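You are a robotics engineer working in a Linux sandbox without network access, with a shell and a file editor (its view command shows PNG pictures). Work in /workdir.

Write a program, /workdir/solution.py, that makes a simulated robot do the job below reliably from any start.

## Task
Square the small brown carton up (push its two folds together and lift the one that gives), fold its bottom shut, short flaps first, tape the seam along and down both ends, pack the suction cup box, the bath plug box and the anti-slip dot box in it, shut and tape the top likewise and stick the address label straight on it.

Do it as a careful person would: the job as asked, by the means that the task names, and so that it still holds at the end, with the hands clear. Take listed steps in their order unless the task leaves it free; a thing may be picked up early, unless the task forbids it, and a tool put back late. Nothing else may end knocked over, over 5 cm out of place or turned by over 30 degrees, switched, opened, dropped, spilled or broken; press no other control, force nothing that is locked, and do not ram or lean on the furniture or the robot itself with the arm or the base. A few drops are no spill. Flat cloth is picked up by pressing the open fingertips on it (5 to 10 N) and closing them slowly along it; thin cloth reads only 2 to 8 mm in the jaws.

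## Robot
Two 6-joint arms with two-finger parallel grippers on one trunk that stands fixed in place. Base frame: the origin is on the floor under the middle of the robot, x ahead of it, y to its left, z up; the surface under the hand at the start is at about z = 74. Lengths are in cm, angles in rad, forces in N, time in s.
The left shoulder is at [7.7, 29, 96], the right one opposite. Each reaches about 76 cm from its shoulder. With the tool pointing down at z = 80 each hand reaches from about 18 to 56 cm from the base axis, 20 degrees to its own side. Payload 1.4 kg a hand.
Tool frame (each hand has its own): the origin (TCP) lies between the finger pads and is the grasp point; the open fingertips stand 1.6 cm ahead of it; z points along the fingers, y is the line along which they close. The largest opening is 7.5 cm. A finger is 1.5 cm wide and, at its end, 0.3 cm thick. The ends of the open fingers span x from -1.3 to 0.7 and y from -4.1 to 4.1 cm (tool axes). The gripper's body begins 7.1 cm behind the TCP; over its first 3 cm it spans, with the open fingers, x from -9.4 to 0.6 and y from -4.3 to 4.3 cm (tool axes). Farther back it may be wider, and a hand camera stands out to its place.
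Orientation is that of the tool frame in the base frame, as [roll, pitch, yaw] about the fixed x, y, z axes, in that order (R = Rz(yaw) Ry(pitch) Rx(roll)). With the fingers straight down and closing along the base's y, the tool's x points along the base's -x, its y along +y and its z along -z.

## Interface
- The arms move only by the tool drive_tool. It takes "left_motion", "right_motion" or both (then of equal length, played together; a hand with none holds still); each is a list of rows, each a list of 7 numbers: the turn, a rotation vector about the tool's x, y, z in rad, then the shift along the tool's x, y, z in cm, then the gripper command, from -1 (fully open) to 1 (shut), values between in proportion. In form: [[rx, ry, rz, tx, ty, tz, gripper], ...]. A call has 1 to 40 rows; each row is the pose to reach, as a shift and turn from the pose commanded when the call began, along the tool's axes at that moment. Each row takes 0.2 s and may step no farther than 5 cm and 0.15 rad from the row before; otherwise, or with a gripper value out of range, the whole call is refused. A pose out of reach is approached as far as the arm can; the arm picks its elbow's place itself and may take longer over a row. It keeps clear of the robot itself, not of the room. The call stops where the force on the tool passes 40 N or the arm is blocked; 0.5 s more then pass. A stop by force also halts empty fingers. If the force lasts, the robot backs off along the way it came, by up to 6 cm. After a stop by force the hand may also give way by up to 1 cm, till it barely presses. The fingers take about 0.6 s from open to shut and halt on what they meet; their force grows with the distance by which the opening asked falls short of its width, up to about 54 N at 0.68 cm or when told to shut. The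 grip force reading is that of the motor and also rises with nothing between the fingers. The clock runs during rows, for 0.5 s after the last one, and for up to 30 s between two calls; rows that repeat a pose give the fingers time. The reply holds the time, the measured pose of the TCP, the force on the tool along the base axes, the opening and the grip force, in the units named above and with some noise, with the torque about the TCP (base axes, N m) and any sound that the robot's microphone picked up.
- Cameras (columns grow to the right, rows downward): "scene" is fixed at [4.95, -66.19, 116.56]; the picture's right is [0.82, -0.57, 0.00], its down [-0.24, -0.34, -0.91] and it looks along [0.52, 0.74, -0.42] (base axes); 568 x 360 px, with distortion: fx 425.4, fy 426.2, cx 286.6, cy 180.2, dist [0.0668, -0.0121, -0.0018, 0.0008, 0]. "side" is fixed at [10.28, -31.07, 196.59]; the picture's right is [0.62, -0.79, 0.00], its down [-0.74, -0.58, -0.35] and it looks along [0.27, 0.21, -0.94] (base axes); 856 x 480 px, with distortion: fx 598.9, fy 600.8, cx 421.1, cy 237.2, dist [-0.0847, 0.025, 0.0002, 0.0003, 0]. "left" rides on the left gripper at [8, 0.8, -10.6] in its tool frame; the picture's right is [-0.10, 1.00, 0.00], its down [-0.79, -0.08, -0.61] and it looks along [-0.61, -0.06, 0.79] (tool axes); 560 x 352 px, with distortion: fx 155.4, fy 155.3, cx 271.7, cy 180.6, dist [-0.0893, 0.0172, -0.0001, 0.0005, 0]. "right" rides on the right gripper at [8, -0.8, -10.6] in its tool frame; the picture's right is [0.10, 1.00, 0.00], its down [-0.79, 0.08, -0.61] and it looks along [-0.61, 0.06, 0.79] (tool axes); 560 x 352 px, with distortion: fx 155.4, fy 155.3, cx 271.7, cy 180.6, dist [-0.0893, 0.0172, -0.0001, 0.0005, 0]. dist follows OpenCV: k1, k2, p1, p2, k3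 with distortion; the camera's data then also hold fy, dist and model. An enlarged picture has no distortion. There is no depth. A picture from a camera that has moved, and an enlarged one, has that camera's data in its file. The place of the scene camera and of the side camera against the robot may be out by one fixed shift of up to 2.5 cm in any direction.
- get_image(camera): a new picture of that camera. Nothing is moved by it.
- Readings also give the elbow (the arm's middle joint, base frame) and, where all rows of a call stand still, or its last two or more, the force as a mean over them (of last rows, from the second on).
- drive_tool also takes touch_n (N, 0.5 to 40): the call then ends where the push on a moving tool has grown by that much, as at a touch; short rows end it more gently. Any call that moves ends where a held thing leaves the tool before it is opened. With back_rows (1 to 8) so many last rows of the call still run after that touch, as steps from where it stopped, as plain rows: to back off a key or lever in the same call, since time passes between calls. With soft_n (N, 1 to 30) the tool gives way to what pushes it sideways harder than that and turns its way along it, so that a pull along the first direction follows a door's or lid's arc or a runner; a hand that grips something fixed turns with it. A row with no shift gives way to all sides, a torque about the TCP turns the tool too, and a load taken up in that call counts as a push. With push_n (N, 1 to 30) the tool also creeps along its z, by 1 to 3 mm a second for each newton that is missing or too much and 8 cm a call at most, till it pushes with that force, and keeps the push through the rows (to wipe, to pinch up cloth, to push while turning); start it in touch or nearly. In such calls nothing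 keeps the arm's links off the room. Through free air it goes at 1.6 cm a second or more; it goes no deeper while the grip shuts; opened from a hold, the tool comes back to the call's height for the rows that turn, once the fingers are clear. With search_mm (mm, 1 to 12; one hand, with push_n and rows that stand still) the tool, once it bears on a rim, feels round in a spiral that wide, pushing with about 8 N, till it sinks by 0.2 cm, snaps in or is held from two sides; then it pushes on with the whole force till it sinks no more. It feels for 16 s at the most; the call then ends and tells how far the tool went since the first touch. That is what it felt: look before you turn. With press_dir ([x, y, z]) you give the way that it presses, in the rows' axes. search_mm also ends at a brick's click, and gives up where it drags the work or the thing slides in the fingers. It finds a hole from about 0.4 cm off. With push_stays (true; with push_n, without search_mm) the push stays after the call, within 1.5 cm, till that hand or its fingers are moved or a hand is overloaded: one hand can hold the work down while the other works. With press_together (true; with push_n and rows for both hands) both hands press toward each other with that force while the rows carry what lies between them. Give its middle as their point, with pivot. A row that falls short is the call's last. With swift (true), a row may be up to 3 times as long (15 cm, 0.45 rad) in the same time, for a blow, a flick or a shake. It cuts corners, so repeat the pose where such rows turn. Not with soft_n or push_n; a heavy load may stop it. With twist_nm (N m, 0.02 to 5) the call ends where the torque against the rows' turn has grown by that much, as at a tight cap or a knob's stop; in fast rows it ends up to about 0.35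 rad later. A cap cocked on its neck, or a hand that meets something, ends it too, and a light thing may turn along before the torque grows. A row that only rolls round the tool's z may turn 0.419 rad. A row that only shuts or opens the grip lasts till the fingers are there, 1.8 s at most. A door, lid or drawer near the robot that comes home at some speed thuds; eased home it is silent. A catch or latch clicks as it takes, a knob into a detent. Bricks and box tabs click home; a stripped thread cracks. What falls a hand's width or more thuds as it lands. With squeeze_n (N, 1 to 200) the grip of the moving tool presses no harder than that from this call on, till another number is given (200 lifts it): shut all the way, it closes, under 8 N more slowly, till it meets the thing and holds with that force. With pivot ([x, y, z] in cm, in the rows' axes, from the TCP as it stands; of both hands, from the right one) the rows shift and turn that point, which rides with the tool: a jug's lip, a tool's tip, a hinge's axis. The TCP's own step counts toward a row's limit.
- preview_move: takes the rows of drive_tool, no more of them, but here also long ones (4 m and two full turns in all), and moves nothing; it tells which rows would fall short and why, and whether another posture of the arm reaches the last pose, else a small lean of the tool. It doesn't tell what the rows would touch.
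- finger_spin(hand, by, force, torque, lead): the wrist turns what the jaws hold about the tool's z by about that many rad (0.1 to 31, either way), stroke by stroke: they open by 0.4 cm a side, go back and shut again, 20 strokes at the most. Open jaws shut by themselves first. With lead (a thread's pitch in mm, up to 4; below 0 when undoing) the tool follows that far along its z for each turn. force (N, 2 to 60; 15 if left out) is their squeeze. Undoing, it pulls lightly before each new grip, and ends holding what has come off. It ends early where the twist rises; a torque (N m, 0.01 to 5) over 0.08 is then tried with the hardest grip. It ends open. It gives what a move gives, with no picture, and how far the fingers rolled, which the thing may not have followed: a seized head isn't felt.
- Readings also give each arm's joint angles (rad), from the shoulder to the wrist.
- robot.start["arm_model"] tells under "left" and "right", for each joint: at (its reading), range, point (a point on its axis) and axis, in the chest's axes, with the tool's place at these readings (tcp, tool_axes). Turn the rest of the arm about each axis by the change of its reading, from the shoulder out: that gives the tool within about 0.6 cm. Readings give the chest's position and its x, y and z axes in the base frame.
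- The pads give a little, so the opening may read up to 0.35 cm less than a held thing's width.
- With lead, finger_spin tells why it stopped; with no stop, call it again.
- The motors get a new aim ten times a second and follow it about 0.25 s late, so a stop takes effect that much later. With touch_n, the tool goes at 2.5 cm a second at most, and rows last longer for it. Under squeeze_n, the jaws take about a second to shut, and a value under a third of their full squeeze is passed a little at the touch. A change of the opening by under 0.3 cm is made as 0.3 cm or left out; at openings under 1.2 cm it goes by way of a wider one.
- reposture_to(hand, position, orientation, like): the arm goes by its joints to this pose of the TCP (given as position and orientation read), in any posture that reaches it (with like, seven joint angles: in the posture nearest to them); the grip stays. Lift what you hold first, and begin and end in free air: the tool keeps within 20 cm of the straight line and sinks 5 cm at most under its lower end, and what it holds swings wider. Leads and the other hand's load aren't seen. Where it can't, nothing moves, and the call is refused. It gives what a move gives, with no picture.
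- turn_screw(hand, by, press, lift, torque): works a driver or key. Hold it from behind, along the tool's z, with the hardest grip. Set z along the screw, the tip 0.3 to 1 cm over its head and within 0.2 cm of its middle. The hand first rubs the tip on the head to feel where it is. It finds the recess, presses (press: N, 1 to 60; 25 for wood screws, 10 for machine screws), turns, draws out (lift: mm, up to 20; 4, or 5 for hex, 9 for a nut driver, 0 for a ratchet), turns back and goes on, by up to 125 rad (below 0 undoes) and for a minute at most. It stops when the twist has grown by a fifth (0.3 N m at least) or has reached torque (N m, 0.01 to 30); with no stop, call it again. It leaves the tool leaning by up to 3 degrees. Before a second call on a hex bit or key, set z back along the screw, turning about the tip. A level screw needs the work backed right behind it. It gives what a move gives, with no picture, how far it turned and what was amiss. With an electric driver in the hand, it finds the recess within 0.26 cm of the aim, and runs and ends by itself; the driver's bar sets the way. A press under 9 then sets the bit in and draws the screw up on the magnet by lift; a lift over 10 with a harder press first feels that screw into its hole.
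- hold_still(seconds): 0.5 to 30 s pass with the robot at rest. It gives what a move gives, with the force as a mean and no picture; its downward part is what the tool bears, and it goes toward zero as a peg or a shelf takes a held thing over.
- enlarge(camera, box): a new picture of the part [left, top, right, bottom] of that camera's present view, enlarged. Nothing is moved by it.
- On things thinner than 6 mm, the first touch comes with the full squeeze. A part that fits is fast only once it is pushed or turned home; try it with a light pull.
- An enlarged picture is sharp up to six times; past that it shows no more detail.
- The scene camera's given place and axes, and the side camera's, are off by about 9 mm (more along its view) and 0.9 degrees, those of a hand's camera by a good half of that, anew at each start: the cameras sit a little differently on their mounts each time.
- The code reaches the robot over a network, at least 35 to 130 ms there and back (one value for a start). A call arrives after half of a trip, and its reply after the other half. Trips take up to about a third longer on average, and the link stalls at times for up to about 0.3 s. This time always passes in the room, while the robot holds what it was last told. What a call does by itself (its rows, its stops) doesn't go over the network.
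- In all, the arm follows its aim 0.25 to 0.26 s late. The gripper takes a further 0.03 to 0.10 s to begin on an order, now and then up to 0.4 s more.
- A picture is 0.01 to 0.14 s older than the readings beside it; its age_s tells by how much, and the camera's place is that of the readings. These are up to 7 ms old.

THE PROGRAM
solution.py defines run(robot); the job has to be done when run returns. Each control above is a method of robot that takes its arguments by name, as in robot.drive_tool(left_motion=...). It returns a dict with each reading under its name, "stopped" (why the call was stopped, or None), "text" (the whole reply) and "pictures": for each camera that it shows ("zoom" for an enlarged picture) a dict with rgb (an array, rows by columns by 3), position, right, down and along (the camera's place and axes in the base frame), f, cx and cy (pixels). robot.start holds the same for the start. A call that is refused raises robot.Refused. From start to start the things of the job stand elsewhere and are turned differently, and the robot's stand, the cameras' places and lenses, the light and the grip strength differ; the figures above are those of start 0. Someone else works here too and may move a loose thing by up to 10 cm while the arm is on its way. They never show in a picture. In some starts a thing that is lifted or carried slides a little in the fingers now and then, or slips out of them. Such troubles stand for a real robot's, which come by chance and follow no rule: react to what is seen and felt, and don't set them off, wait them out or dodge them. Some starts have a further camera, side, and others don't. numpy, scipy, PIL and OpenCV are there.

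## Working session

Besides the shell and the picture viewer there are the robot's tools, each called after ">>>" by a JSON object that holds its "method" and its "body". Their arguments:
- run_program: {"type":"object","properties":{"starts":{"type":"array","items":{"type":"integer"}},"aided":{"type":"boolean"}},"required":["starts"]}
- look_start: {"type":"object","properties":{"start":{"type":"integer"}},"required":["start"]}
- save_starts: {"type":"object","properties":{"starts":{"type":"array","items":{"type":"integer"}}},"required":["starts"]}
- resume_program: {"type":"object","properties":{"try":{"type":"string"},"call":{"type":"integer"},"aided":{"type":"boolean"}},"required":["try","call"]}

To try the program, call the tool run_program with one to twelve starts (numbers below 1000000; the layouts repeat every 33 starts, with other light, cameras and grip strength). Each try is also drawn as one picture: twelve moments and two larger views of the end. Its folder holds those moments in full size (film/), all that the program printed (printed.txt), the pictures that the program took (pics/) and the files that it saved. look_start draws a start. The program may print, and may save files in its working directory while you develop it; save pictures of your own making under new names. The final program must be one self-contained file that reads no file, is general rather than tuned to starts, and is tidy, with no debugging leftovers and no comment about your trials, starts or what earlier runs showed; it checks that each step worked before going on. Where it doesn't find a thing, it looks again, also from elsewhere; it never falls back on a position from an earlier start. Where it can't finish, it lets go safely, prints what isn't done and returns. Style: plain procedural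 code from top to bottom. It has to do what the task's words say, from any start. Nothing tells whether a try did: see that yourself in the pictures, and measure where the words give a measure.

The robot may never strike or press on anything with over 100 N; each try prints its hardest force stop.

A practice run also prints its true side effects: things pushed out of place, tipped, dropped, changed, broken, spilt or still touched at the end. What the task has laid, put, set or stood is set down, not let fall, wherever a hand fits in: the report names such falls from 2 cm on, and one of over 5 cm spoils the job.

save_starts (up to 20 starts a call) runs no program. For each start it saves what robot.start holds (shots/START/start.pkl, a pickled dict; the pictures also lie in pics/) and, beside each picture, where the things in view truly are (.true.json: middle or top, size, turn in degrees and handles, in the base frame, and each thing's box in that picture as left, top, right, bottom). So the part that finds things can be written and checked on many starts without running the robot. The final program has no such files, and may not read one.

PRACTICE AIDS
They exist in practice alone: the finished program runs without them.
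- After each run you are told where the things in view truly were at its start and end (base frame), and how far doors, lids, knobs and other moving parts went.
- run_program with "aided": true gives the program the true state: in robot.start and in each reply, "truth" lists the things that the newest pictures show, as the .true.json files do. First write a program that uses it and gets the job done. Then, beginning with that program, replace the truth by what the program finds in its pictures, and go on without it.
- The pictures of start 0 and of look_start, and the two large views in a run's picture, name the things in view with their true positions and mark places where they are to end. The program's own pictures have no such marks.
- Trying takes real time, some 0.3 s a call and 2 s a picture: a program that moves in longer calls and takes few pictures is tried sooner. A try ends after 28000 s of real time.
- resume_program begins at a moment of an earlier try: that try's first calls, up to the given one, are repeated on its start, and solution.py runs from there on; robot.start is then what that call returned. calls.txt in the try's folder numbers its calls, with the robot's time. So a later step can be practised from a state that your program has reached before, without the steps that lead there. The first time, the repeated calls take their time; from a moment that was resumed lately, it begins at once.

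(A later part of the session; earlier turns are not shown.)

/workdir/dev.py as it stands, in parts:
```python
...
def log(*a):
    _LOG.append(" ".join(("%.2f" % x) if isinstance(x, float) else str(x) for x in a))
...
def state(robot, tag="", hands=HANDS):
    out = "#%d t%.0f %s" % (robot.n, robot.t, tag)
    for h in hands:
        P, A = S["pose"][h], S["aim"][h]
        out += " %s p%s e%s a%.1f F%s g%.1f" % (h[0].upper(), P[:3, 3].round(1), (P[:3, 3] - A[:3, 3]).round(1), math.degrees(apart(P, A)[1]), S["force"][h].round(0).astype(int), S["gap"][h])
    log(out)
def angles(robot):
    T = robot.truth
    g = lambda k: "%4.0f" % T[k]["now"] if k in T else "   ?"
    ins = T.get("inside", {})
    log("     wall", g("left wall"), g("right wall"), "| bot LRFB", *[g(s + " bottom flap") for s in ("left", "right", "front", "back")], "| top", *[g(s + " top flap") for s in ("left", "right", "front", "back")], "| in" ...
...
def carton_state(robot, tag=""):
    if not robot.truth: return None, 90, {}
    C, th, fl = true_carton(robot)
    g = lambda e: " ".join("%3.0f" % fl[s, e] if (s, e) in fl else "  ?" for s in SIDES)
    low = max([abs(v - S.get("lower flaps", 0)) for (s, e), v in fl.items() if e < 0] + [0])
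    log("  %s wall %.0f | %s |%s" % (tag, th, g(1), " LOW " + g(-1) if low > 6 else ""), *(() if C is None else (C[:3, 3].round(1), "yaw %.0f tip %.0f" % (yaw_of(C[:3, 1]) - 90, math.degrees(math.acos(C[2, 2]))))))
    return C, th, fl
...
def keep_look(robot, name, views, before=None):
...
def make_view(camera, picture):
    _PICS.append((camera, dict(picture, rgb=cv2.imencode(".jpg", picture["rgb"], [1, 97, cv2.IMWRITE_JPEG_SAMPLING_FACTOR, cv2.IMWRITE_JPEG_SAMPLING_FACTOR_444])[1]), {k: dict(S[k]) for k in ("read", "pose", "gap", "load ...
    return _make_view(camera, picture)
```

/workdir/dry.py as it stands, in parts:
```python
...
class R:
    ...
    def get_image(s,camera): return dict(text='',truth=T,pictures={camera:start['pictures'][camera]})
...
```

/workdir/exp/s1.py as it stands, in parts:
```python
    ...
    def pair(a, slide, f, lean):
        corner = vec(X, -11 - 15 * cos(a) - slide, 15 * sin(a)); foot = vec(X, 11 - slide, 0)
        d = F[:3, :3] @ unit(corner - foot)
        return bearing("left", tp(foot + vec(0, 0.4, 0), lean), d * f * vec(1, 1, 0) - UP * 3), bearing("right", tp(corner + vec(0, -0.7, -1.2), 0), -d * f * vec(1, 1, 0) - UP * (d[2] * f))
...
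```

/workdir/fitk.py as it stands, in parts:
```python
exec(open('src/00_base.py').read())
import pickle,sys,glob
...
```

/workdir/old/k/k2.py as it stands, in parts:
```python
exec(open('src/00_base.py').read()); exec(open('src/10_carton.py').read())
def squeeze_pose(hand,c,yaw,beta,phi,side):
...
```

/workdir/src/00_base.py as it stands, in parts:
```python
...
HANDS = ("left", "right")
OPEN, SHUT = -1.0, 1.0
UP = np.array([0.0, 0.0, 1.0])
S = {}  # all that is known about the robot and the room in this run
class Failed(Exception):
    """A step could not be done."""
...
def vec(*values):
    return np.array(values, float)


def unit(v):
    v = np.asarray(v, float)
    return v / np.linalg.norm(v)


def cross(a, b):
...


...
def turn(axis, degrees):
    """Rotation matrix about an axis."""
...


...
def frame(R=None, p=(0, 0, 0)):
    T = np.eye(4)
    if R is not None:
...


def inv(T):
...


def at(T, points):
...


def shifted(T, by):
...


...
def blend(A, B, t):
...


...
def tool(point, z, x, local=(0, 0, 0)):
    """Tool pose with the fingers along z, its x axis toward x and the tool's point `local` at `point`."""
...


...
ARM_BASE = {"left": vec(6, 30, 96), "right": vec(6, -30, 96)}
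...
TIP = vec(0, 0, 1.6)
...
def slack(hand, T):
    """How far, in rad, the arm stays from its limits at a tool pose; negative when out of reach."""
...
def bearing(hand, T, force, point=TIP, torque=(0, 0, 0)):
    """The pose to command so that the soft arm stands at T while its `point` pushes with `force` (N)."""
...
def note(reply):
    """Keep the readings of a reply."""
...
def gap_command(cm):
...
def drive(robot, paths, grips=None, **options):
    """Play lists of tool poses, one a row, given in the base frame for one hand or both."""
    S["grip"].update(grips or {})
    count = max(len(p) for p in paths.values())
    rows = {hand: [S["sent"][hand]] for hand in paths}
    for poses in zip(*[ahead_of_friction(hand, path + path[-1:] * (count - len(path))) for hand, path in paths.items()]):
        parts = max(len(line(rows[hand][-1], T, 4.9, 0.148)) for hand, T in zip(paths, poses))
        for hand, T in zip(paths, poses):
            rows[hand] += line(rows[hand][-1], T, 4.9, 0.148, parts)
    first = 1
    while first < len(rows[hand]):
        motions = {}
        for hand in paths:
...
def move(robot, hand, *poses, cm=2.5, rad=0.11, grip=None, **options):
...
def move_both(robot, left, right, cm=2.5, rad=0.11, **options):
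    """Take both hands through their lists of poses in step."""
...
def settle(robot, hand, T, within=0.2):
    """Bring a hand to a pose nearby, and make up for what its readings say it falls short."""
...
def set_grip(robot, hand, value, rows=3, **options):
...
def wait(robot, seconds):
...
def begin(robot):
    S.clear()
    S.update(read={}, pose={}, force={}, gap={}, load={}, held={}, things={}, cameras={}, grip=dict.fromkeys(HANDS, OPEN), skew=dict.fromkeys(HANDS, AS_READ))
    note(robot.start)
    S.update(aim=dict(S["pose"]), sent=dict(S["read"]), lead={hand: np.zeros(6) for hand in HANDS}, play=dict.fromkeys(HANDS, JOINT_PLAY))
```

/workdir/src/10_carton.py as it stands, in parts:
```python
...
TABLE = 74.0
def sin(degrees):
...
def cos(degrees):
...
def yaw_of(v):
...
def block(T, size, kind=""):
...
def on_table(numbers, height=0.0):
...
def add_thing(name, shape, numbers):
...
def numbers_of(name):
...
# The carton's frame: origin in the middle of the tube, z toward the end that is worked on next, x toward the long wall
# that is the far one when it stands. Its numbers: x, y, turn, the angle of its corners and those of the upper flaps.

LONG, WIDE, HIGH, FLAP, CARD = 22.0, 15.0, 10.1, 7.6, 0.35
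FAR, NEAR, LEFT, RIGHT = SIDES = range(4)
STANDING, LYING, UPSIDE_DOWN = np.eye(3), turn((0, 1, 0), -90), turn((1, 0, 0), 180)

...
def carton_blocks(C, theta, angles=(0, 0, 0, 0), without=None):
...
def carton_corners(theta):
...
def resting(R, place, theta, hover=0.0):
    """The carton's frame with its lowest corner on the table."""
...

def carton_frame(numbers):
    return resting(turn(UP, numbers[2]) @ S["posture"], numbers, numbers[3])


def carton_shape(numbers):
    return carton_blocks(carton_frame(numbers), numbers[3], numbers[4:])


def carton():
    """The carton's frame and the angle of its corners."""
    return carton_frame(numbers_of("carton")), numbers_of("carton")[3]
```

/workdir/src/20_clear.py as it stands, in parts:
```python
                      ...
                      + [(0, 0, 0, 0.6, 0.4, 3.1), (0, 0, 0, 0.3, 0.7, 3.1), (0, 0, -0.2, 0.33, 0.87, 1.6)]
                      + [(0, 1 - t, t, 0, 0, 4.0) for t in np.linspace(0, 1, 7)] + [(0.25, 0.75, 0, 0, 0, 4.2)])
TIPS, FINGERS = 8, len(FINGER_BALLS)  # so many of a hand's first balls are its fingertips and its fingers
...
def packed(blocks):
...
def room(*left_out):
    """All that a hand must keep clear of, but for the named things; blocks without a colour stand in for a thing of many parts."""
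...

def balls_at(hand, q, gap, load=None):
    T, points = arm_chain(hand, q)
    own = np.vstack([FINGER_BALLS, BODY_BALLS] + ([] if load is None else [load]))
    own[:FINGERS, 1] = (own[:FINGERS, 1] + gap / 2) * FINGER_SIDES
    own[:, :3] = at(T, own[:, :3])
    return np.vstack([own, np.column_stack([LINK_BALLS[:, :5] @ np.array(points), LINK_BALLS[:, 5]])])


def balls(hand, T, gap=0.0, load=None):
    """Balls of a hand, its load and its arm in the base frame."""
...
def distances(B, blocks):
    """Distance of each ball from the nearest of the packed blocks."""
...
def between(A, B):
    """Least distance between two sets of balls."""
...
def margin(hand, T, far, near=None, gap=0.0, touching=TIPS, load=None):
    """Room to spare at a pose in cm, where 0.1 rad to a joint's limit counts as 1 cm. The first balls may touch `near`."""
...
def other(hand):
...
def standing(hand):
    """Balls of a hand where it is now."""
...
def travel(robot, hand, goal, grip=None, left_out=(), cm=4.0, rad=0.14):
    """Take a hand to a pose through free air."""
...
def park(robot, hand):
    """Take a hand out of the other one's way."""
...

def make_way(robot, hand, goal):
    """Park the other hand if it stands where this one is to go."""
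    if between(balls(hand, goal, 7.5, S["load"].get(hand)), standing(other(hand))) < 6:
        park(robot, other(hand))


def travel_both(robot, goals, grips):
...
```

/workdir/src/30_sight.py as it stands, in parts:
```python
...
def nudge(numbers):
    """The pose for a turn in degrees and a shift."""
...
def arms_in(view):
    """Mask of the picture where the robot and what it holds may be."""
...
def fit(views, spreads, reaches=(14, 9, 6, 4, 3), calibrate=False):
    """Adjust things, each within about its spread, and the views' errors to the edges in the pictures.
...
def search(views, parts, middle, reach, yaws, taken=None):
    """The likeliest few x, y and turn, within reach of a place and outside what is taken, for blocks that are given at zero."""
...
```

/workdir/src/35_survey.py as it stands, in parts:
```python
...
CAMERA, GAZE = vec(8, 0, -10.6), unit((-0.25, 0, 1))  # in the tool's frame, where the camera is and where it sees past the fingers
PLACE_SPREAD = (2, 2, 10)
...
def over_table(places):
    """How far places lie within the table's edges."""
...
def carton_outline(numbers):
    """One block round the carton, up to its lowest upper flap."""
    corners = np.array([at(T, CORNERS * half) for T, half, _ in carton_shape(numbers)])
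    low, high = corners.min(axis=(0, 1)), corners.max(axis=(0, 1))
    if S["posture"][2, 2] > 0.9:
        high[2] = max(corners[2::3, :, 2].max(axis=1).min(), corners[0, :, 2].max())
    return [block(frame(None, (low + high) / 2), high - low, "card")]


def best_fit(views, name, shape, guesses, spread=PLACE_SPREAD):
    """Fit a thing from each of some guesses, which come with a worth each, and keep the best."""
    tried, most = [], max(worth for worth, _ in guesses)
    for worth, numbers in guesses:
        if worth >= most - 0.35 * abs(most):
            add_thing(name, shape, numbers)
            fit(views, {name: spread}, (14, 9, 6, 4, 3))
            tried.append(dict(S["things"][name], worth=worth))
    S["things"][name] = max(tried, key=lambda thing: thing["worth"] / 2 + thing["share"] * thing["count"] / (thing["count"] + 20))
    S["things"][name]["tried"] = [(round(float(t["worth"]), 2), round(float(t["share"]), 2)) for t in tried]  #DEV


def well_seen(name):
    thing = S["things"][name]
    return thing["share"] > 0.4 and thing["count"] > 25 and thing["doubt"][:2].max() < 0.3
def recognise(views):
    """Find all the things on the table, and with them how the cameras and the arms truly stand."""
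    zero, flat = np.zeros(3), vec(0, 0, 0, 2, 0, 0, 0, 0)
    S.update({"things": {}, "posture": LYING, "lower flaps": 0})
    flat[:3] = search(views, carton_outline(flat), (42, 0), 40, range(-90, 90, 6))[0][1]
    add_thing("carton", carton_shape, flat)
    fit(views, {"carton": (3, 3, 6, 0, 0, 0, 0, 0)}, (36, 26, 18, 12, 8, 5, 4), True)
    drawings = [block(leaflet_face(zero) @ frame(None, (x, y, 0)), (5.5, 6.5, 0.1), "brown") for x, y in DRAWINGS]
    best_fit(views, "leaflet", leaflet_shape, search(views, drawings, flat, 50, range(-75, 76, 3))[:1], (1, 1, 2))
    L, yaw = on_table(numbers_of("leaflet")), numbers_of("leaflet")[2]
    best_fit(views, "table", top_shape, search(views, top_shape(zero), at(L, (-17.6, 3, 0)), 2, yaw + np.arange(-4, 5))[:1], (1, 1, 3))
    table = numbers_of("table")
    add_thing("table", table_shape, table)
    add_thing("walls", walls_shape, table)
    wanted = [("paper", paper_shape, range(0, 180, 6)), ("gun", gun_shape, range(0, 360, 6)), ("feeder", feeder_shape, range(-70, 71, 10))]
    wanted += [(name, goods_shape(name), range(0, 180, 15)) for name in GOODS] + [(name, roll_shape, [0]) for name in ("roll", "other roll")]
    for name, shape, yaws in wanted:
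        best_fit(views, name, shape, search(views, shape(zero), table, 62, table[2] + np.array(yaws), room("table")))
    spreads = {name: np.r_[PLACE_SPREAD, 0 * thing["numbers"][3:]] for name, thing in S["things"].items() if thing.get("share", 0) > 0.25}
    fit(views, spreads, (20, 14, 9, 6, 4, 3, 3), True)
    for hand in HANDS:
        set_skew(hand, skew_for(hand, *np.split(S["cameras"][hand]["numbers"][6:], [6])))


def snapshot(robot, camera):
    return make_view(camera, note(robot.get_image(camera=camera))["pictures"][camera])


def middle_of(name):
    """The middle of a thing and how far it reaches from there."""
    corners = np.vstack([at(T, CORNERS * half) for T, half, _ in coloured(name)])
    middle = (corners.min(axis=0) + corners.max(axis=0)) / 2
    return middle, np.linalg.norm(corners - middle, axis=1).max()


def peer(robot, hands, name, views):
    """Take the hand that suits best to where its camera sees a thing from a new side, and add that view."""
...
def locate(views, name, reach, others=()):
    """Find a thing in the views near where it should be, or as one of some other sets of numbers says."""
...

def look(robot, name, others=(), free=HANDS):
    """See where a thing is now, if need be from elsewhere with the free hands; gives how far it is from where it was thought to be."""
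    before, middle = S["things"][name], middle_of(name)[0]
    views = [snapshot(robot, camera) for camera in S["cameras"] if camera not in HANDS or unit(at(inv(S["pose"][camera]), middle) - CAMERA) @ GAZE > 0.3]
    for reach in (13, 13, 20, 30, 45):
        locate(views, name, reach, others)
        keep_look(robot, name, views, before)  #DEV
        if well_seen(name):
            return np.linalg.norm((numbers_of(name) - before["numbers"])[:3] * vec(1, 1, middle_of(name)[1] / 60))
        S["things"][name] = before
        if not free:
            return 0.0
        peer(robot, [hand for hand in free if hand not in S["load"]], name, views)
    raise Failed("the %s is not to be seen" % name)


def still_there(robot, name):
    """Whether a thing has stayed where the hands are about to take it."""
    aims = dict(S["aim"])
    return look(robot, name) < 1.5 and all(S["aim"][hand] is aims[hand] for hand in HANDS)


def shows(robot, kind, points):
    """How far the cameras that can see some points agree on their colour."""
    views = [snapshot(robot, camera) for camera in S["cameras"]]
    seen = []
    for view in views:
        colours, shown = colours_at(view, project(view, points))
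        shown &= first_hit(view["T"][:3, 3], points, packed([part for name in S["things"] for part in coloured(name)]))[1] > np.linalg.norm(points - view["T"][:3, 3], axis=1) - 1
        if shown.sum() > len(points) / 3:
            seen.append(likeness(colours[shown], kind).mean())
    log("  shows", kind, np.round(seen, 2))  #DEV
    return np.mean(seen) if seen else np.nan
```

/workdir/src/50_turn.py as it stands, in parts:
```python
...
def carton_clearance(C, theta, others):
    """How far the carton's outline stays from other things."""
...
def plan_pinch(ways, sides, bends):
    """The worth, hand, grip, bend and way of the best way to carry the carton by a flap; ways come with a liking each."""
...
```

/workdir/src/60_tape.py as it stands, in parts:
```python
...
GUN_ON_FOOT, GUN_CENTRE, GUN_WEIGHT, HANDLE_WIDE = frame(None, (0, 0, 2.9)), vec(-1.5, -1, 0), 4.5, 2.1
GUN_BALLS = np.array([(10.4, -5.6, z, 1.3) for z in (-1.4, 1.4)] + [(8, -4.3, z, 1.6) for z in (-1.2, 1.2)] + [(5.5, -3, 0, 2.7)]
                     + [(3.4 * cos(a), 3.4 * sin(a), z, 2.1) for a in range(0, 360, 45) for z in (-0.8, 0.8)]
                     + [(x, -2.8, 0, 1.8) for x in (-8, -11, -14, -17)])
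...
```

View /workdir/v/m.jpg

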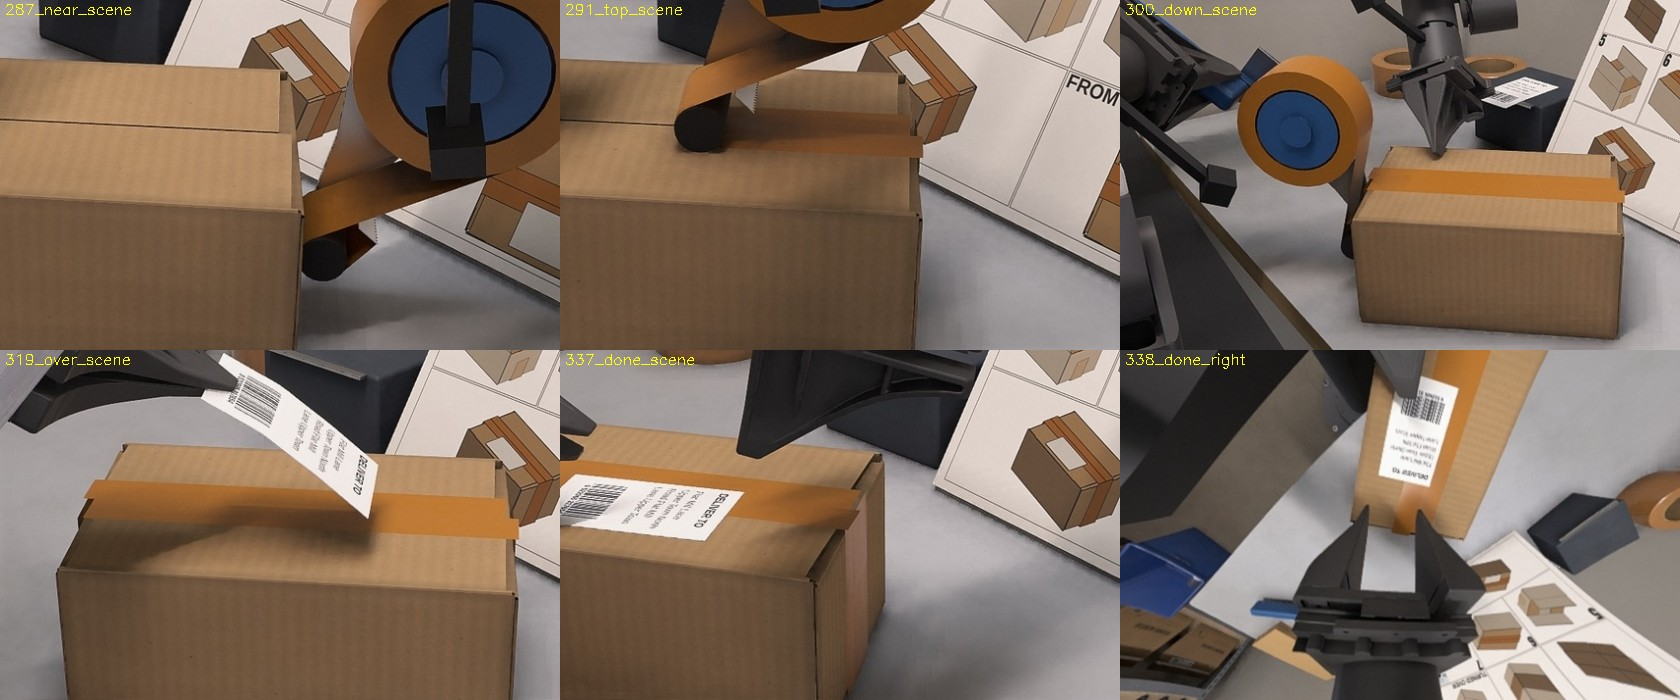

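```bash
cd /workdir && cp -r src old/src_ctx8 && python3 - <<'E'
def sub(p,*pairs):
    s=open(p).read()
    for a,b in pairs:
        assert s.count(a)==1,(p,a,s.count(a))
        s=s.replace(a,b)
    open(p,'w').write(s)
open('ed.py','w').write('''def sub(p,*pairs):
    s=open(p).read()
    for a,b in pairs:
        assert s.count(a)==1,(p,a,s.count(a))
        s=s.replace(a,b)
    open(p,'w').write(s)
def redef(p,name,text):
    """replace a top-level function"""
    import re
    s=open(p).read(); m=re.search(r'^def %s\\(.*?(?=^\\S|\\Z)'%name,s,re.S|re.M); assert m,(p,name)
    tail=s[m.end():]
    open(p,'w').write((s[:m.start()]+(text.strip('\\n')+'\\n\\n\\n' if text else '')+tail).rstrip('\\n')+'\\n')
''')
from ed import *
sub('src/00_base.py',('''    S["grip"].update(grips or {})
''','''    S["grip"].update(grips or {})
    S["views"].clear()
'''),('things={}, cameras={}, grip','things={}, cameras={}, views={}, grip'))
sub('src/10_carton.py',('''# that is the far one when it stands. Its numbers: x, y, turn, the angle of its corners and those of the upper flaps.''',
'''# that is the far one when it stands. Its numbers: x, y, turn, the angle of its corners, those of the upper flaps and its tilt.'''),
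('STANDING, LYING, UPSIDE_DOWN = np.eye(3), turn((0, 1, 0), -90), turn((1, 0, 0), 180)','''STANDING, LYING, UPSIDE_DOWN = 0, -90, -180
PLACE, THETA, FLAPS, LONG_FLAPS, SHORT_FLAPS, TILT = slice(3), 3, slice(4, 8), slice(4, 6), slice(6, 8), 8'''))
redef('src/10_carton.py','resting','''def resting(place, tilt, theta, hover=0.0):
    """The carton's frame with its lowest corner on the table."""
    R = turn(UP, place[2]) @ turn((0, 1, 0), tilt)
    return frame(R, (place[0], place[1], TABLE + hover - (carton_corners(theta) @ R[2]).min()))''')
redef('src/10_carton.py','carton_frame','''def bulk(C, theta):
    """One block round the carton."""
    corners = carton_corners(theta)
    return block(C @ frame(None, corners.mean(axis=0)), np.ptp(corners, axis=0))''')
redef('src/10_carton.py','carton_shape','''def carton_shape(numbers):
    return carton_blocks(resting(numbers, numbers[TILT], numbers[THETA]), numbers[THETA], numbers[FLAPS])''')
redef('src/10_carton.py','carton','''def carton():
    """The carton's frame and the angle of its corners."""
    numbers = numbers_of("carton")
    return resting(numbers, numbers[TILT], numbers[THETA]), numbers[THETA]


def carton_but(which, values):
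    """The carton's numbers with some of them changed."""
    numbers = numbers_of("carton").copy()
    numbers[which] = values
    return numbers''')
sub('src/20_clear.py',('''def balls_at(''','''def fixtures(*left_out):
    """The room without the things that can be moved out of the way."""
    return room("carton", *GOODS, *left_out)


def cubes(B):
    """Blocks round those balls that are near the table."""
    return [block(frame(None, ball[:3]), [2 * ball[3]] * 3) for ball in B if ball[2] - ball[3] < TABLE + 5]


def balls_at('''),('+ [(0.25, 0.75, 0, 0, 0, 4.2)])','+ [(t, 1 - t, 0, 0, 0, 4.2) for t in (0.25, 0.45)])'))
redef('src/20_clear.py','park','''def park(robot, hand, keep_from):
    """Take a hand out of the way of some balls."""
    side, blocks, load = np.sign(ARM_BASE[hand][1]), room(), S["load"].get(hand)
    poses = [tool((x, side * y, z), -UP, (-1, 0, 0)) for z in (99, 104) for y in (33, 27, 40) for x in (30, 25, 20)]
    poses = [T for T in poses if slack(hand, T) > 0.1]
    travel(robot, hand, max(poses, key=lambda T: min(3.0, distances(balls(hand, T, 7.5, load), blocks).min()) + min(15, between(balls(hand, T, 7.5, load), keep_from)) / 5))''')
redef('src/20_clear.py','make_way','''def make_way(robot, hand, *poses):
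    """Park the other hand if it stands near where this one is to go."""
    B = np.vstack([balls(hand, T, 7.5, S["load"].get(hand)) for T in poses])
    if between(B, standing(other(hand))) < 9:
        park(robot, other(hand), B)''')
sub('src/35_survey.py',('if S["posture"][2, 2] > 0.9:','if abs(numbers[TILT] - STANDING) < 1:'),
('vec(0, 0, 0, 2, 0, 0, 0, 0)','vec(0, 0, 0, 2, 0, 0, 0, 0, LYING)'),('"posture": LYING, ',''),('(3, 3, 6, 0, 0, 0, 0, 0)','(3, 3, 6, 0, 0, 0, 0, 0, 0)'))
redef('src/35_survey.py','best_fit','''def best_fit(views, name, shape, guesses, spread=PLACE_SPREAD):
    """Fit a thing from each of some guesses, which come with a worth each, and keep the best."""
    tried, most = [], max(worth for worth, _ in guesses)
    for worth, numbers in guesses:
        if worth >= most - 0.35 * abs(most):
            add_thing(name, shape, numbers)
            fit(views, {name: spread}, (14, 9, 6, 4, 3))
            tried.append(dict(S["things"][name], worth=worth))
    S["things"][name] = max(tried, key=lambda thing: thing["worth"] / 2 + quality(thing))
    return S["things"][name]


def quality(thing):
    return thing["share"] * thing["count"] / (thing["count"] + 20)''')
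redef('src/35_survey.py','snapshot','''def snapshot(robot, camera):
    """A camera's view since the last move."""
    if camera not in S["views"]:
        S["views"][camera] = make_view(camera, note(robot.get_image(camera=camera))["pictures"][camera])
    return S["views"][camera]


def views_of(robot, point):
    """The views of the fixed cameras and of those on the hands that face a point."""
    return [snapshot(robot, camera) for camera in S["cameras"] if camera not in HANDS or unit(at(inv(S["pose"][camera]), point) - CAMERA) @ GAZE > 0.4]''')
redef('src/35_survey.py','locate','''def locate(views, name, believed, reach):
    """Find a thing in the views within reach of where it is believed to be."""
    shape, plain = S["things"][name]["shape"], np.r_[0, 0, 0, believed[3:]]
    if name == "carton":
        loose = 14 if abs(believed[TILT] - STANDING) < 1 else 4
        pattern, yaws, spread = carton_outline(plain), range(-40, 41, 8), (*PLACE_SPREAD, 1 if S["lower flaps"] else 6, *[loose] * 4, 0)
    else:
        pattern, yaws, spread = shape(plain), range(-90, 90, 15) if name in GOODS else range(-60, 61, 6), PLACE_SPREAD
    guesses = [(worth, np.r_[place, believed[3:]]) for worth, place in search(views, pattern, believed, reach, believed[2] + np.array(yaws))[:4]]
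    return best_fit(views, name, shape, guesses + [(guesses[0][0], believed)], spread)''')
redef('src/35_survey.py','look','''def look(robot, name, others=(), free=HANDS):
    """See where a thing is now, if need be from elsewhere with the free hands; it may also be as other sets of numbers say."""
    before = S["things"][name]
    views = views_of(robot, middle_of(name)[0])
    for reach in (13, 13, 20, 30, 45):
        found = [locate(views, name, numbers, reach) for numbers in (before["numbers"], *others)]
        S["things"][name] = max(found, key=lambda thing: quality(thing) + 0.03 * (thing is found[0]))
        keep_look(robot, name, views, before, found)  #DEV
        if well_seen(name):
            return
        S["things"][name] = before
        if not free:
            return
        peer(robot, [hand for hand in free if hand not in S["load"]], name, views)
    raise Failed("the %s is not to be seen" % name)''')
redef('src/35_survey.py','still_there','''def confirm(robot, name):
    """Make sure that a thing has stayed where the hands are about to take it."""
    aims, before = dict(S["aim"]), numbers_of(name)
    look(robot, name)
    if np.linalg.norm((numbers_of(name) - before)[PLACE] * vec(1, 1, middle_of(name)[1] / 60)) > 1.5:
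        raise Failed("the %s was moved" % name)
    if any(S["aim"][hand] is not aims[hand] for hand in HANDS):
        travel_both(robot, aims, S["grip"])''')
sub('src/35_survey.py',('''    views = [snapshot(robot, camera) for camera in S["cameras"]]
    seen = []
    for view in views:''','''    seen = []
    for view in views_of(robot, points.mean(axis=0)):'''))
E
cat > src/37_hold.py <<'E'
# ---------------------------------------------------------------- picking up and setting down
# A grip is the tool's pose in the frame of a thing's foot.


def handling(name):
    """A thing's width between the fingers, the squeeze for it, its weight and its outline as balls in the frame of its foot."""
    if name == "gun":
        return HANDLE_WIDE, 200, GUN_WEIGHT, GUN_BALLS + (*GUN_ON_FOOT[:3, 3], 0)
    long, wide, high = GOODS[name][1]
    return wide, 12, 0.4, np.array([(x * (long - high) / 2, y * (wide - high) / 2, high / 2, 0.6 * high) for x in (-1, -0.5, 0, 0.5, 1) for y in (-1, 1)])


def outline(name, F):
    B = handling(name)[3]
    return np.column_stack([at(F, B[:, :3]), B[:, 3]])


def opening(name):
    return min(7.5, handling(name)[0] + 4)


def grip_room(hand, name, place, grip, far):
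    """The room to spare for taking a thing from a place or setting it down there."""
    T = on_table(place) @ grip
    if slack(hand, T) < 0:
        return -9.0
    return min(2.0, *[margin(hand, pose, far, None, opening(name)) for pose in (shifted(T, UP), shifted(T, -T[:3, 2] * 5), shifted(T, UP * 5))])


def carrying(hand, F, force=(0, 0, 0), point=(0, 0, 0)):
    """The pose to command so that a held thing's foot stands at F and a point of it pushes with a force."""
    T, lift = F @ grip_of(hand), UP * handling(S["held"][hand]["name"])[2]
    return bearing(hand, T, force + lift, at(inv(T) @ F, point), cross(F[:3, :3] @ (CENTRE_OF_WEIGHT - point), lift) / 100)


def take(robot, hand, name, grip):
    """Pick a thing up."""
    (width, squeeze, _, _), T = handling(name), on_table(numbers_of(name)) @ grip
    make_way(robot, hand, T)
    travel(robot, hand, shifted(T, -T[:3, 2] * 5), gap_command(opening(name)))
    confirm(robot, name)
    F = on_table(numbers_of(name))
    move(robot, hand, F @ grip @ frame(None, (0, 0, -4)))
    settle(robot, hand, F @ grip)
    set_grip(robot, hand, SHUT, 6, squeeze_n=squeeze)
    state(robot, "gripped", [hand])  #DEV
    if abs(S["gap"][hand] - width) > 0.8:
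        set_grip(robot, hand, gap_command(opening(name)), squeeze_n=200)
        raise Failed("the fingers missed the %s" % name)
    grip = frame(grip[:3, :3], at(inv(F), S["pose"][hand][:3, 3]) * vec(1, 0, 1) + grip[:3, 3] * vec(0, 1, 0))
    S["held"][hand] = dict(S["things"].pop(name), name=name, grip=grip)
    S["load"][hand] = outline(name, inv(grip))
    move(robot, hand, carrying(hand, F), carrying(hand, shifted(F, UP * 4)))


def lost(hand):
    return S["gap"][hand] < handling(S["held"][hand]["name"])[0] - 1


def grip_of(hand):
    if lost(hand):
        raise Failed("the %s slipped from the fingers" % S["held"][hand]["name"])
    return S["held"][hand]["grip"]


def see_grip(robot, hand):
    """See how a held thing sits in the fingers."""
    held, load = S["held"][hand], S["load"].pop(hand)
    views = [snapshot(robot, camera) for camera in S["cameras"] if camera != other(hand)]
    views = [dict(view, hidden=arms_in(view)) for view in views]
    S["load"][hand] = load
    T, parts = S["pose"][hand], [(inv(grip_of(hand)) @ inv(on_table(np.zeros(3))) @ P, half, kind) for P, half, kind in held["shape"](np.zeros(3))]
    best_fit(views, "in hand", lambda numbers: [(T @ nudge(numbers) @ P, half, kind) for P, half, kind in parts], [(0, np.zeros(6))], (0.7, 4, 0.7, 0.7, 0.05, 0.7))
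    keep_look(robot, "in hand", views, hand)  #DEV
    seen = S["things"].pop("in hand")
    if seen["share"] > 0.4:
        held["grip"] = held["grip"] @ inv(nudge(seen["numbers"]))


def release(robot, hand, gap):
    """Open the fingers; what they held counts as lying on the table under them."""
    held = S["held"].pop(hand)
    F = S["pose"][hand] @ inv(held["grip"])
    add_thing(held["name"], held["shape"], (*F[:2, 3], yaw_of(F[:3, 0])))
    del S["load"][hand]
    set_grip(robot, hand, gap_command(gap), squeeze_n=200)


def set_down(robot, hand, place):
    make_way(robot, hand, on_table(place) @ grip_of(hand))
    travel(robot, hand, carrying(hand, on_table(place, 4)))
    move(robot, hand, carrying(hand, on_table(place, 0.5)), on_table(place) @ grip_of(hand), cm=1.2)
    release(robot, hand, opening(S["held"][hand]["name"]))
    move(robot, hand, S["aim"][hand] @ frame(None, (0, 0, -5)))


def shift(robot, name, grips, places):
    """Move a thing to the best of some places, which come with a liking each; grips come with a hand and a liking each."""
    far, best = room(name), (-9.0,)
    places = sorted(places, key=lambda pair: -pair[1])[:400]
    for hand, grip, bonus in sorted(grips, key=lambda option: -option[2]):
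        start = grip_room(hand, name, numbers_of(name), grip, far)
        for place, liking in places:
            if start > 0 and start + liking + bonus > best[0]:
                spare = min(start, grip_room(hand, name, place, grip, far))
                if spare > 0 and spare + liking + bonus > best[0]:
                    best = spare + liking + bonus, hand, grip, place
                    S["dev"] = "spare %.1f bonus %.1f" % (spare, bonus)  #DEV
    if len(best) == 1:
        raise Failed("the %s is out of reach" % name)
    _, hand, grip, place = best
    log("! shift", name, hand, S["dev"], numbers_of(name).round(), place.round())  #DEV
    take(robot, hand, name, grip)
    set_down(robot, hand, place)
    look(robot, name)


def box_grip(name, sign, along, lean, tilt):
    """Tool pose across a box."""
    height = GOODS[name][1][2] - 0.2 - abs(lean) / 90
    return frame(turn((1, 0, 0), tilt), (sign * along, 0, height)) @ tool((0, 0, 0), (sign * sin(lean), 0, -cos(lean)), (sign, 0, 0))


def pass_box(robot, name, liking):
    """Move a box to the free place that a function likes best; where that gives nothing, the box must not lie."""
    far, places = room(name, "table"), []
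    for x, y in product(range(14, 66, 3), range(-58, 60, 3)):
        for place in [vec(x, y, yaw) for yaw in range(0, 180, 30) if over_table((x, y, 0)) > 4.5]:
            worth = distances(outline(name, on_table(place)), far).min() > 2 and liking(place)
            places += [(place + (0, 0, half_turn), worth) for half_turn in (0, 180) if worth]
    keys = product(HANDS, (1, -1), (0, 15, -15, 30, -30, -45, -60), (0, 15, -15, 25, -25))
    shift(robot, name, [(hand, box_grip(name, sign, 0, lean, tilt), -abs(lean) / 60 - abs(tilt) / 12) for hand, sign, lean, tilt in keys], places)


def clear_away(robot, blocks):
    """Move the boxes out of some blocks."""
    zone = packed(blocks)

    def clearance(name, place):
        return distances(outline(name, on_table(place)), zone).min()

    def liking(name, place):
        return clearance(name, place) > 2.5 and 5 + min(clearance(name, place), 8) / 8 - np.hypot(*(place - numbers_of(name))[:2]) / 25

    for name in sorted((name for name in GOODS if name in S["things"]), key=lambda name: -clearance(name, numbers_of(name))):
        if clearance(name, numbers_of(name)) < 1:
            look(robot, name)
            pass_box(robot, name, lambda place: liking(name, place))
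E
cat > src/38_square.py <<'E'
# ---------------------------------------------------------------- squaring up
# The floor frame lies under the middle of the lying carton's lower wall, with y toward the left fold.

WING = vec(-3.8, 0, -2.1)  # a point on the fingers' slanting edge
SLIDE = 14.0  # the left hand goes so far to the right while the right fold is lifted
SLID = 11.0  # and the lower wall so far
GIVE = 0.047  # cm a newton by which the fingertips seem to sink into the folds


def floor_frame(place, theta):
    return on_table(place) @ frame(None, (0, WIDE / 2 * cos(theta), 0))


def on_fold(F, hold, y, z, lean):
    """The shut fingers with their flat side toward a fold."""
    sign, slant = hold
    return F @ tool((-1, y, z), (sin(slant), sin(lean) * cos(slant), -cos(lean) * cos(slant)), (sign, 0, 0), TIP)


def hook(F, hold, theta, off=(0, 0, 0)):
    """The right fingers' slanting edge on the carton's upper right corner."""
    lean, slant = np.interp(theta, (50, 80, 100), (20, 0, -12)), hold[1]
    corner = vec(0, -LONG / 2 - CARD - WIDE * cos(theta), 0.6 + WIDE * sin(theta))
    return F @ tool(corner + off, (sin(slant), sin(lean) * cos(slant), -cos(lean) * cos(slant)), (0, -1, 0), WING)


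def squaring_poses(work, hand, F, hold):
    """The poses that bound what a hand does in one of the works of squaring up."""
    push = F[:3, 1] * (25 if work == "lift" else 6)
    if hand == "left" and work == "bend":
        return [on_fold(F, hold, y, z, -50) for y, z in ((11.4, 0), (20, 4), (28, 6))]
    if hand == "left":
        return [on_fold(F, hold, 13, 5, -35), bearing(hand, on_fold(F, hold, 11, 0, -35), -push)] + [on_fold(F, hold, 11 - SLIDE, 0, -48)] * (work == "lift")
    if work == "bend":
        return [hook(F, hold, 45, (0, -3, 0)), hook(F, hold, 70, (0, -1.5, 1)), hook(F, hold, 100), hook(F, hold, 140)]
    return [on_fold(F, hold, -28, 5, 0), bearing(hand, on_fold(F, hold, -26, 0, 0), push)] + [on_fold(F, hold, -23, 14, 0), on_fold(F, hold, -37, 9, 0)] * (work == "lift")


def plan_squaring(work, F, like=None):
    """The room to spare for a work and the best hold of each hand; these are turned the same way round as those of `like`."""
    far, found = fixtures("table"), {}
    for hand in HANDS:
        liked, best = 17 * (work == "bend" and hand == "right"), (-99.0,)
        for hold in sorted(product((like[hand][0],) if like else (-1, 1), range(-30, 41, 5)), key=lambda hold: abs(hold[1] - liked)):
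            if 1.5 - abs(hold[1] - liked) / 50 > best[0]:
                spare = min(1.5, *[margin(hand, T, far) for T in squaring_poses(work, hand, F, hold)])
                best = max(best, (spare - abs(hold[1] - liked) / 50, spare, hold))
        found[hand] = best
    return min(spare for _, spare, _ in found.values()), {hand: hold for hand, (_, _, hold) in found.items()}


def squaring_place():
    """The nearest place where the flat carton can well be squared and stood up."""
    here, others, best = numbers_of("carton")[PLACE], fixtures("table"), (-99.0,)
    for off in sorted(product(range(-15, 10, 3), range(-12, 28, 3), range(-30, 31, 10)), key=lambda off: np.linalg.norm(off / vec(1, 1, 3))):
        place, cost = here + off, np.linalg.norm(off / vec(1, 1, 3)) / 25
        F = floor_frame(place, 2)
        square = vec(*at(F, (0, -SLID, 0))[:2], place[2])
        tests = (lambda: min(over_table(at(F, ((0, 13, 0), (0, -28, 0)))).min() - 6, over_table(place) - 9) / 2,
                 lambda: carton_clearance(resting(place, LYING, 2), 2, others) + 0.5 * (1 + (not any(off))), lambda: plan_squaring("lift", F)[0],
                 lambda: plan_squaring("bend", on_table(square))[0], lambda: plan_pinch(resting(square, LYING, 90), 90, places_near(square, 6))[0] + 0.7)
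        spare = 1.2
        for test in tests:
            if spare - cost > best[0]:
                spare = min(spare, test())
        if spare - cost > best[0]:
            best = spare - cost, place
            S["dev"] = spare  #DEV
    log("! squaring place", here.round(), best[1].round(), float(S["dev"]))  #DEV
    return best[1]


def lift_fold(robot):
    """Take the flat carton between its folds to where there is room, push them together and lift the right one as it gives."""
    place, here = squaring_place(), numbers_of("carton")[PLACE]
    start, F = floor_frame(here, 2), floor_frame(place, 2)
    holds = plan_squaring("lift", F)[1]
    spare, first = plan_squaring("touch", start, holds)
    log("! lifting", float(spare), first, holds)  #DEV
    if spare < -0.5:
        raise Failed("the carton's folds are out of reach")
    clear_away(robot, [bulk(resting(here + (place - here) * t, LYING, 2), 2) for t in (0.5, 1) if np.any(place != here)]
               + [cube for t in (0, 0.25, 0.5, 0.75, 1) for cube in cubes(balls("left", on_fold(blend(start, F, t), np.add(first["left"], t * np.subtract(holds["left"], first["left"])), 13, 0, -35)))])
    travel_both(robot, {"left": on_fold(start, first["left"], 13, 5, -35), "right": on_fold(start, first["right"], -28, 5, 0)}, dict.fromkeys(HANDS, SHUT))
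    confirm(robot, "carton")
    start = floor_frame(numbers_of("carton"), 2)

    def pushing(F, holds, theta, slide, force, lean, down=3):
        y, z = -LONG / 2 - WIDE * cos(theta) - slide, WIDE * sin(theta)
        _, inward, up = force * unit((0, LONG + WIDE * cos(theta), z))
        return (bearing("left", on_fold(F, holds["left"], LONG / 2 + 0.4 - slide, 0, lean), -F[:3, 1] * inward - UP * down),
                bearing("right", on_fold(F, holds["right"], y - 0.7, max(0, z - 1.2), 0), F[:3, 1] * inward - UP * (up if theta else down / 1.5)))

    def push(*keys):
        """Gives the distance between the fingertips."""
        move_both(robot, *zip(*[pushing(F, holds, *key) for key in keys]), cm=0.8)
        span = np.linalg.norm(at(S["pose"]["left"], TIP) - at(S["pose"]["right"], TIP)) + GIVE * keys[-1][2]
        carton_state(robot, "push %s span %.2f" % (keys[-1][::2], span))  #DEV
        return span

    move_both(robot, [on_fold(start, first["left"], 12.7, -0.6, -35)], [on_fold(start, first["right"], -27.7, -0.5, 0)], cm=1.5)
    move_both(robot, *zip(*[pushing(start, first, 0, 0, force, -35) for force in (3, 6)]), cm=0.8)
    if np.any(place != here):
        between_holds = [(blend(start, F, t), {hand: np.add(first[hand], t * np.subtract(holds[hand], first[hand])) for hand in HANDS}) for t in np.linspace(0, 1, 9)]
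        move_both(robot, *zip(*[pushing(*key, 0, 0, 6, -35, 0.5) for key in between_holds]), cm=1.0)
        numbers_of("carton")[PLACE] = place
        look(robot, "carton", free=())
    F = floor_frame(numbers_of("carton"), 2)
    flat = push((0, 0, 6, -35))
    push((8, 0, 11, -35))
    for force in range(14, 39, 3):
        if push((20, 0, force, -35)) < flat - 0.8:
            break
    keys = ((24, 1, 17, -35), (30, 2, 13, -35), (45, 4.4, 9, -35), (60, 7.5, 7, -38), (75, 11, 6, -42), (90, SLIDE, 5, -45), (100, SLIDE, 5, -48))
    push(*[(theta, slide, share * force / 23, lean) for theta, slide, share, lean in keys])
    wait(robot, 3)
    push((85, SLIDE, 1, -48), (70, SLIDE, 0, -48), (55, SLIDE, -1, -48), (45, SLIDE, -3, -48))
    unopened = numbers_of("carton").copy()
    numbers_of("carton")[[0, 1, THETA]] = *at(F, (0, -SLID - WIDE / 2 * cos(47), 0))[:2], 47
    look(robot, "carton", [unopened])


def bend_over(robot):
    """Push the opened carton well past square, so that it springs back to about square."""
    theta = carton()[1]
    F = floor_frame(numbers_of("carton"), theta)
    spare, holds = plan_squaring("bend", F)
    left, right = holds["left"], holds["right"]
    log("! bend", float(spare), left, right)  #DEV

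    def push(*angles):
        forces = [F[:3, 1] * np.interp(a, (50, 95, 110), (1, 2.5, 1)) - UP * np.interp(a, (50, 85, 100, 120, 150), (0, 1, 7, 6, 4)) for a in angles]
        move(robot, "right", *[bearing("right", hook(F, right, a), force, WING) for a, force in zip(angles, forces)], cm=0.9)
        carton_state(robot, "hook %d" % angles[-1])  #DEV

    travel(robot, "left", on_fold(F, left, 13, 1, -50), SHUT)
    travel(robot, "right", hook(F, right, theta, (0, -3, 2)), SHUT)
    stop = bearing("left", on_fold(F, left, 11.4, 0, -50), -F[:3, 1] - UP * 3)
    move_both(robot, [on_fold(F, left, 12.5, 0, -50), stop], [hook(F, right, theta, (0, -3, 0)), hook(F, right, theta)], cm=1)
    push(*np.linspace(theta, 102, 10))
    move(robot, "left", on_fold(F, left, 20, 4, -50), on_fold(F, left, 28, 6, -50))
    push(*range(106, 143, 4))
    wait(robot, 2)
    move(robot, "right", *[hook(F, right, a, vec(0, -1.5, 1) * min(1, (140 - a) / 60)) for a in range(140, 69, -5)], cm=0.9)
    numbers_of("carton")[[0, 1, THETA]] = *F[:2, 3], 86
    look(robot, "carton", [carton_but(THETA, 60)])


def square_up(robot):
    look(robot, "carton")
    if carton()[1] < 30:
        lift_fold(robot)
    for _ in range(2):
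        if 30 <= carton()[1] < 80:
            bend_over(robot)
    if abs(carton()[1] - 90) > 16:
        raise Failed("the carton does not stay square")
E
```

```text
(no output)
```

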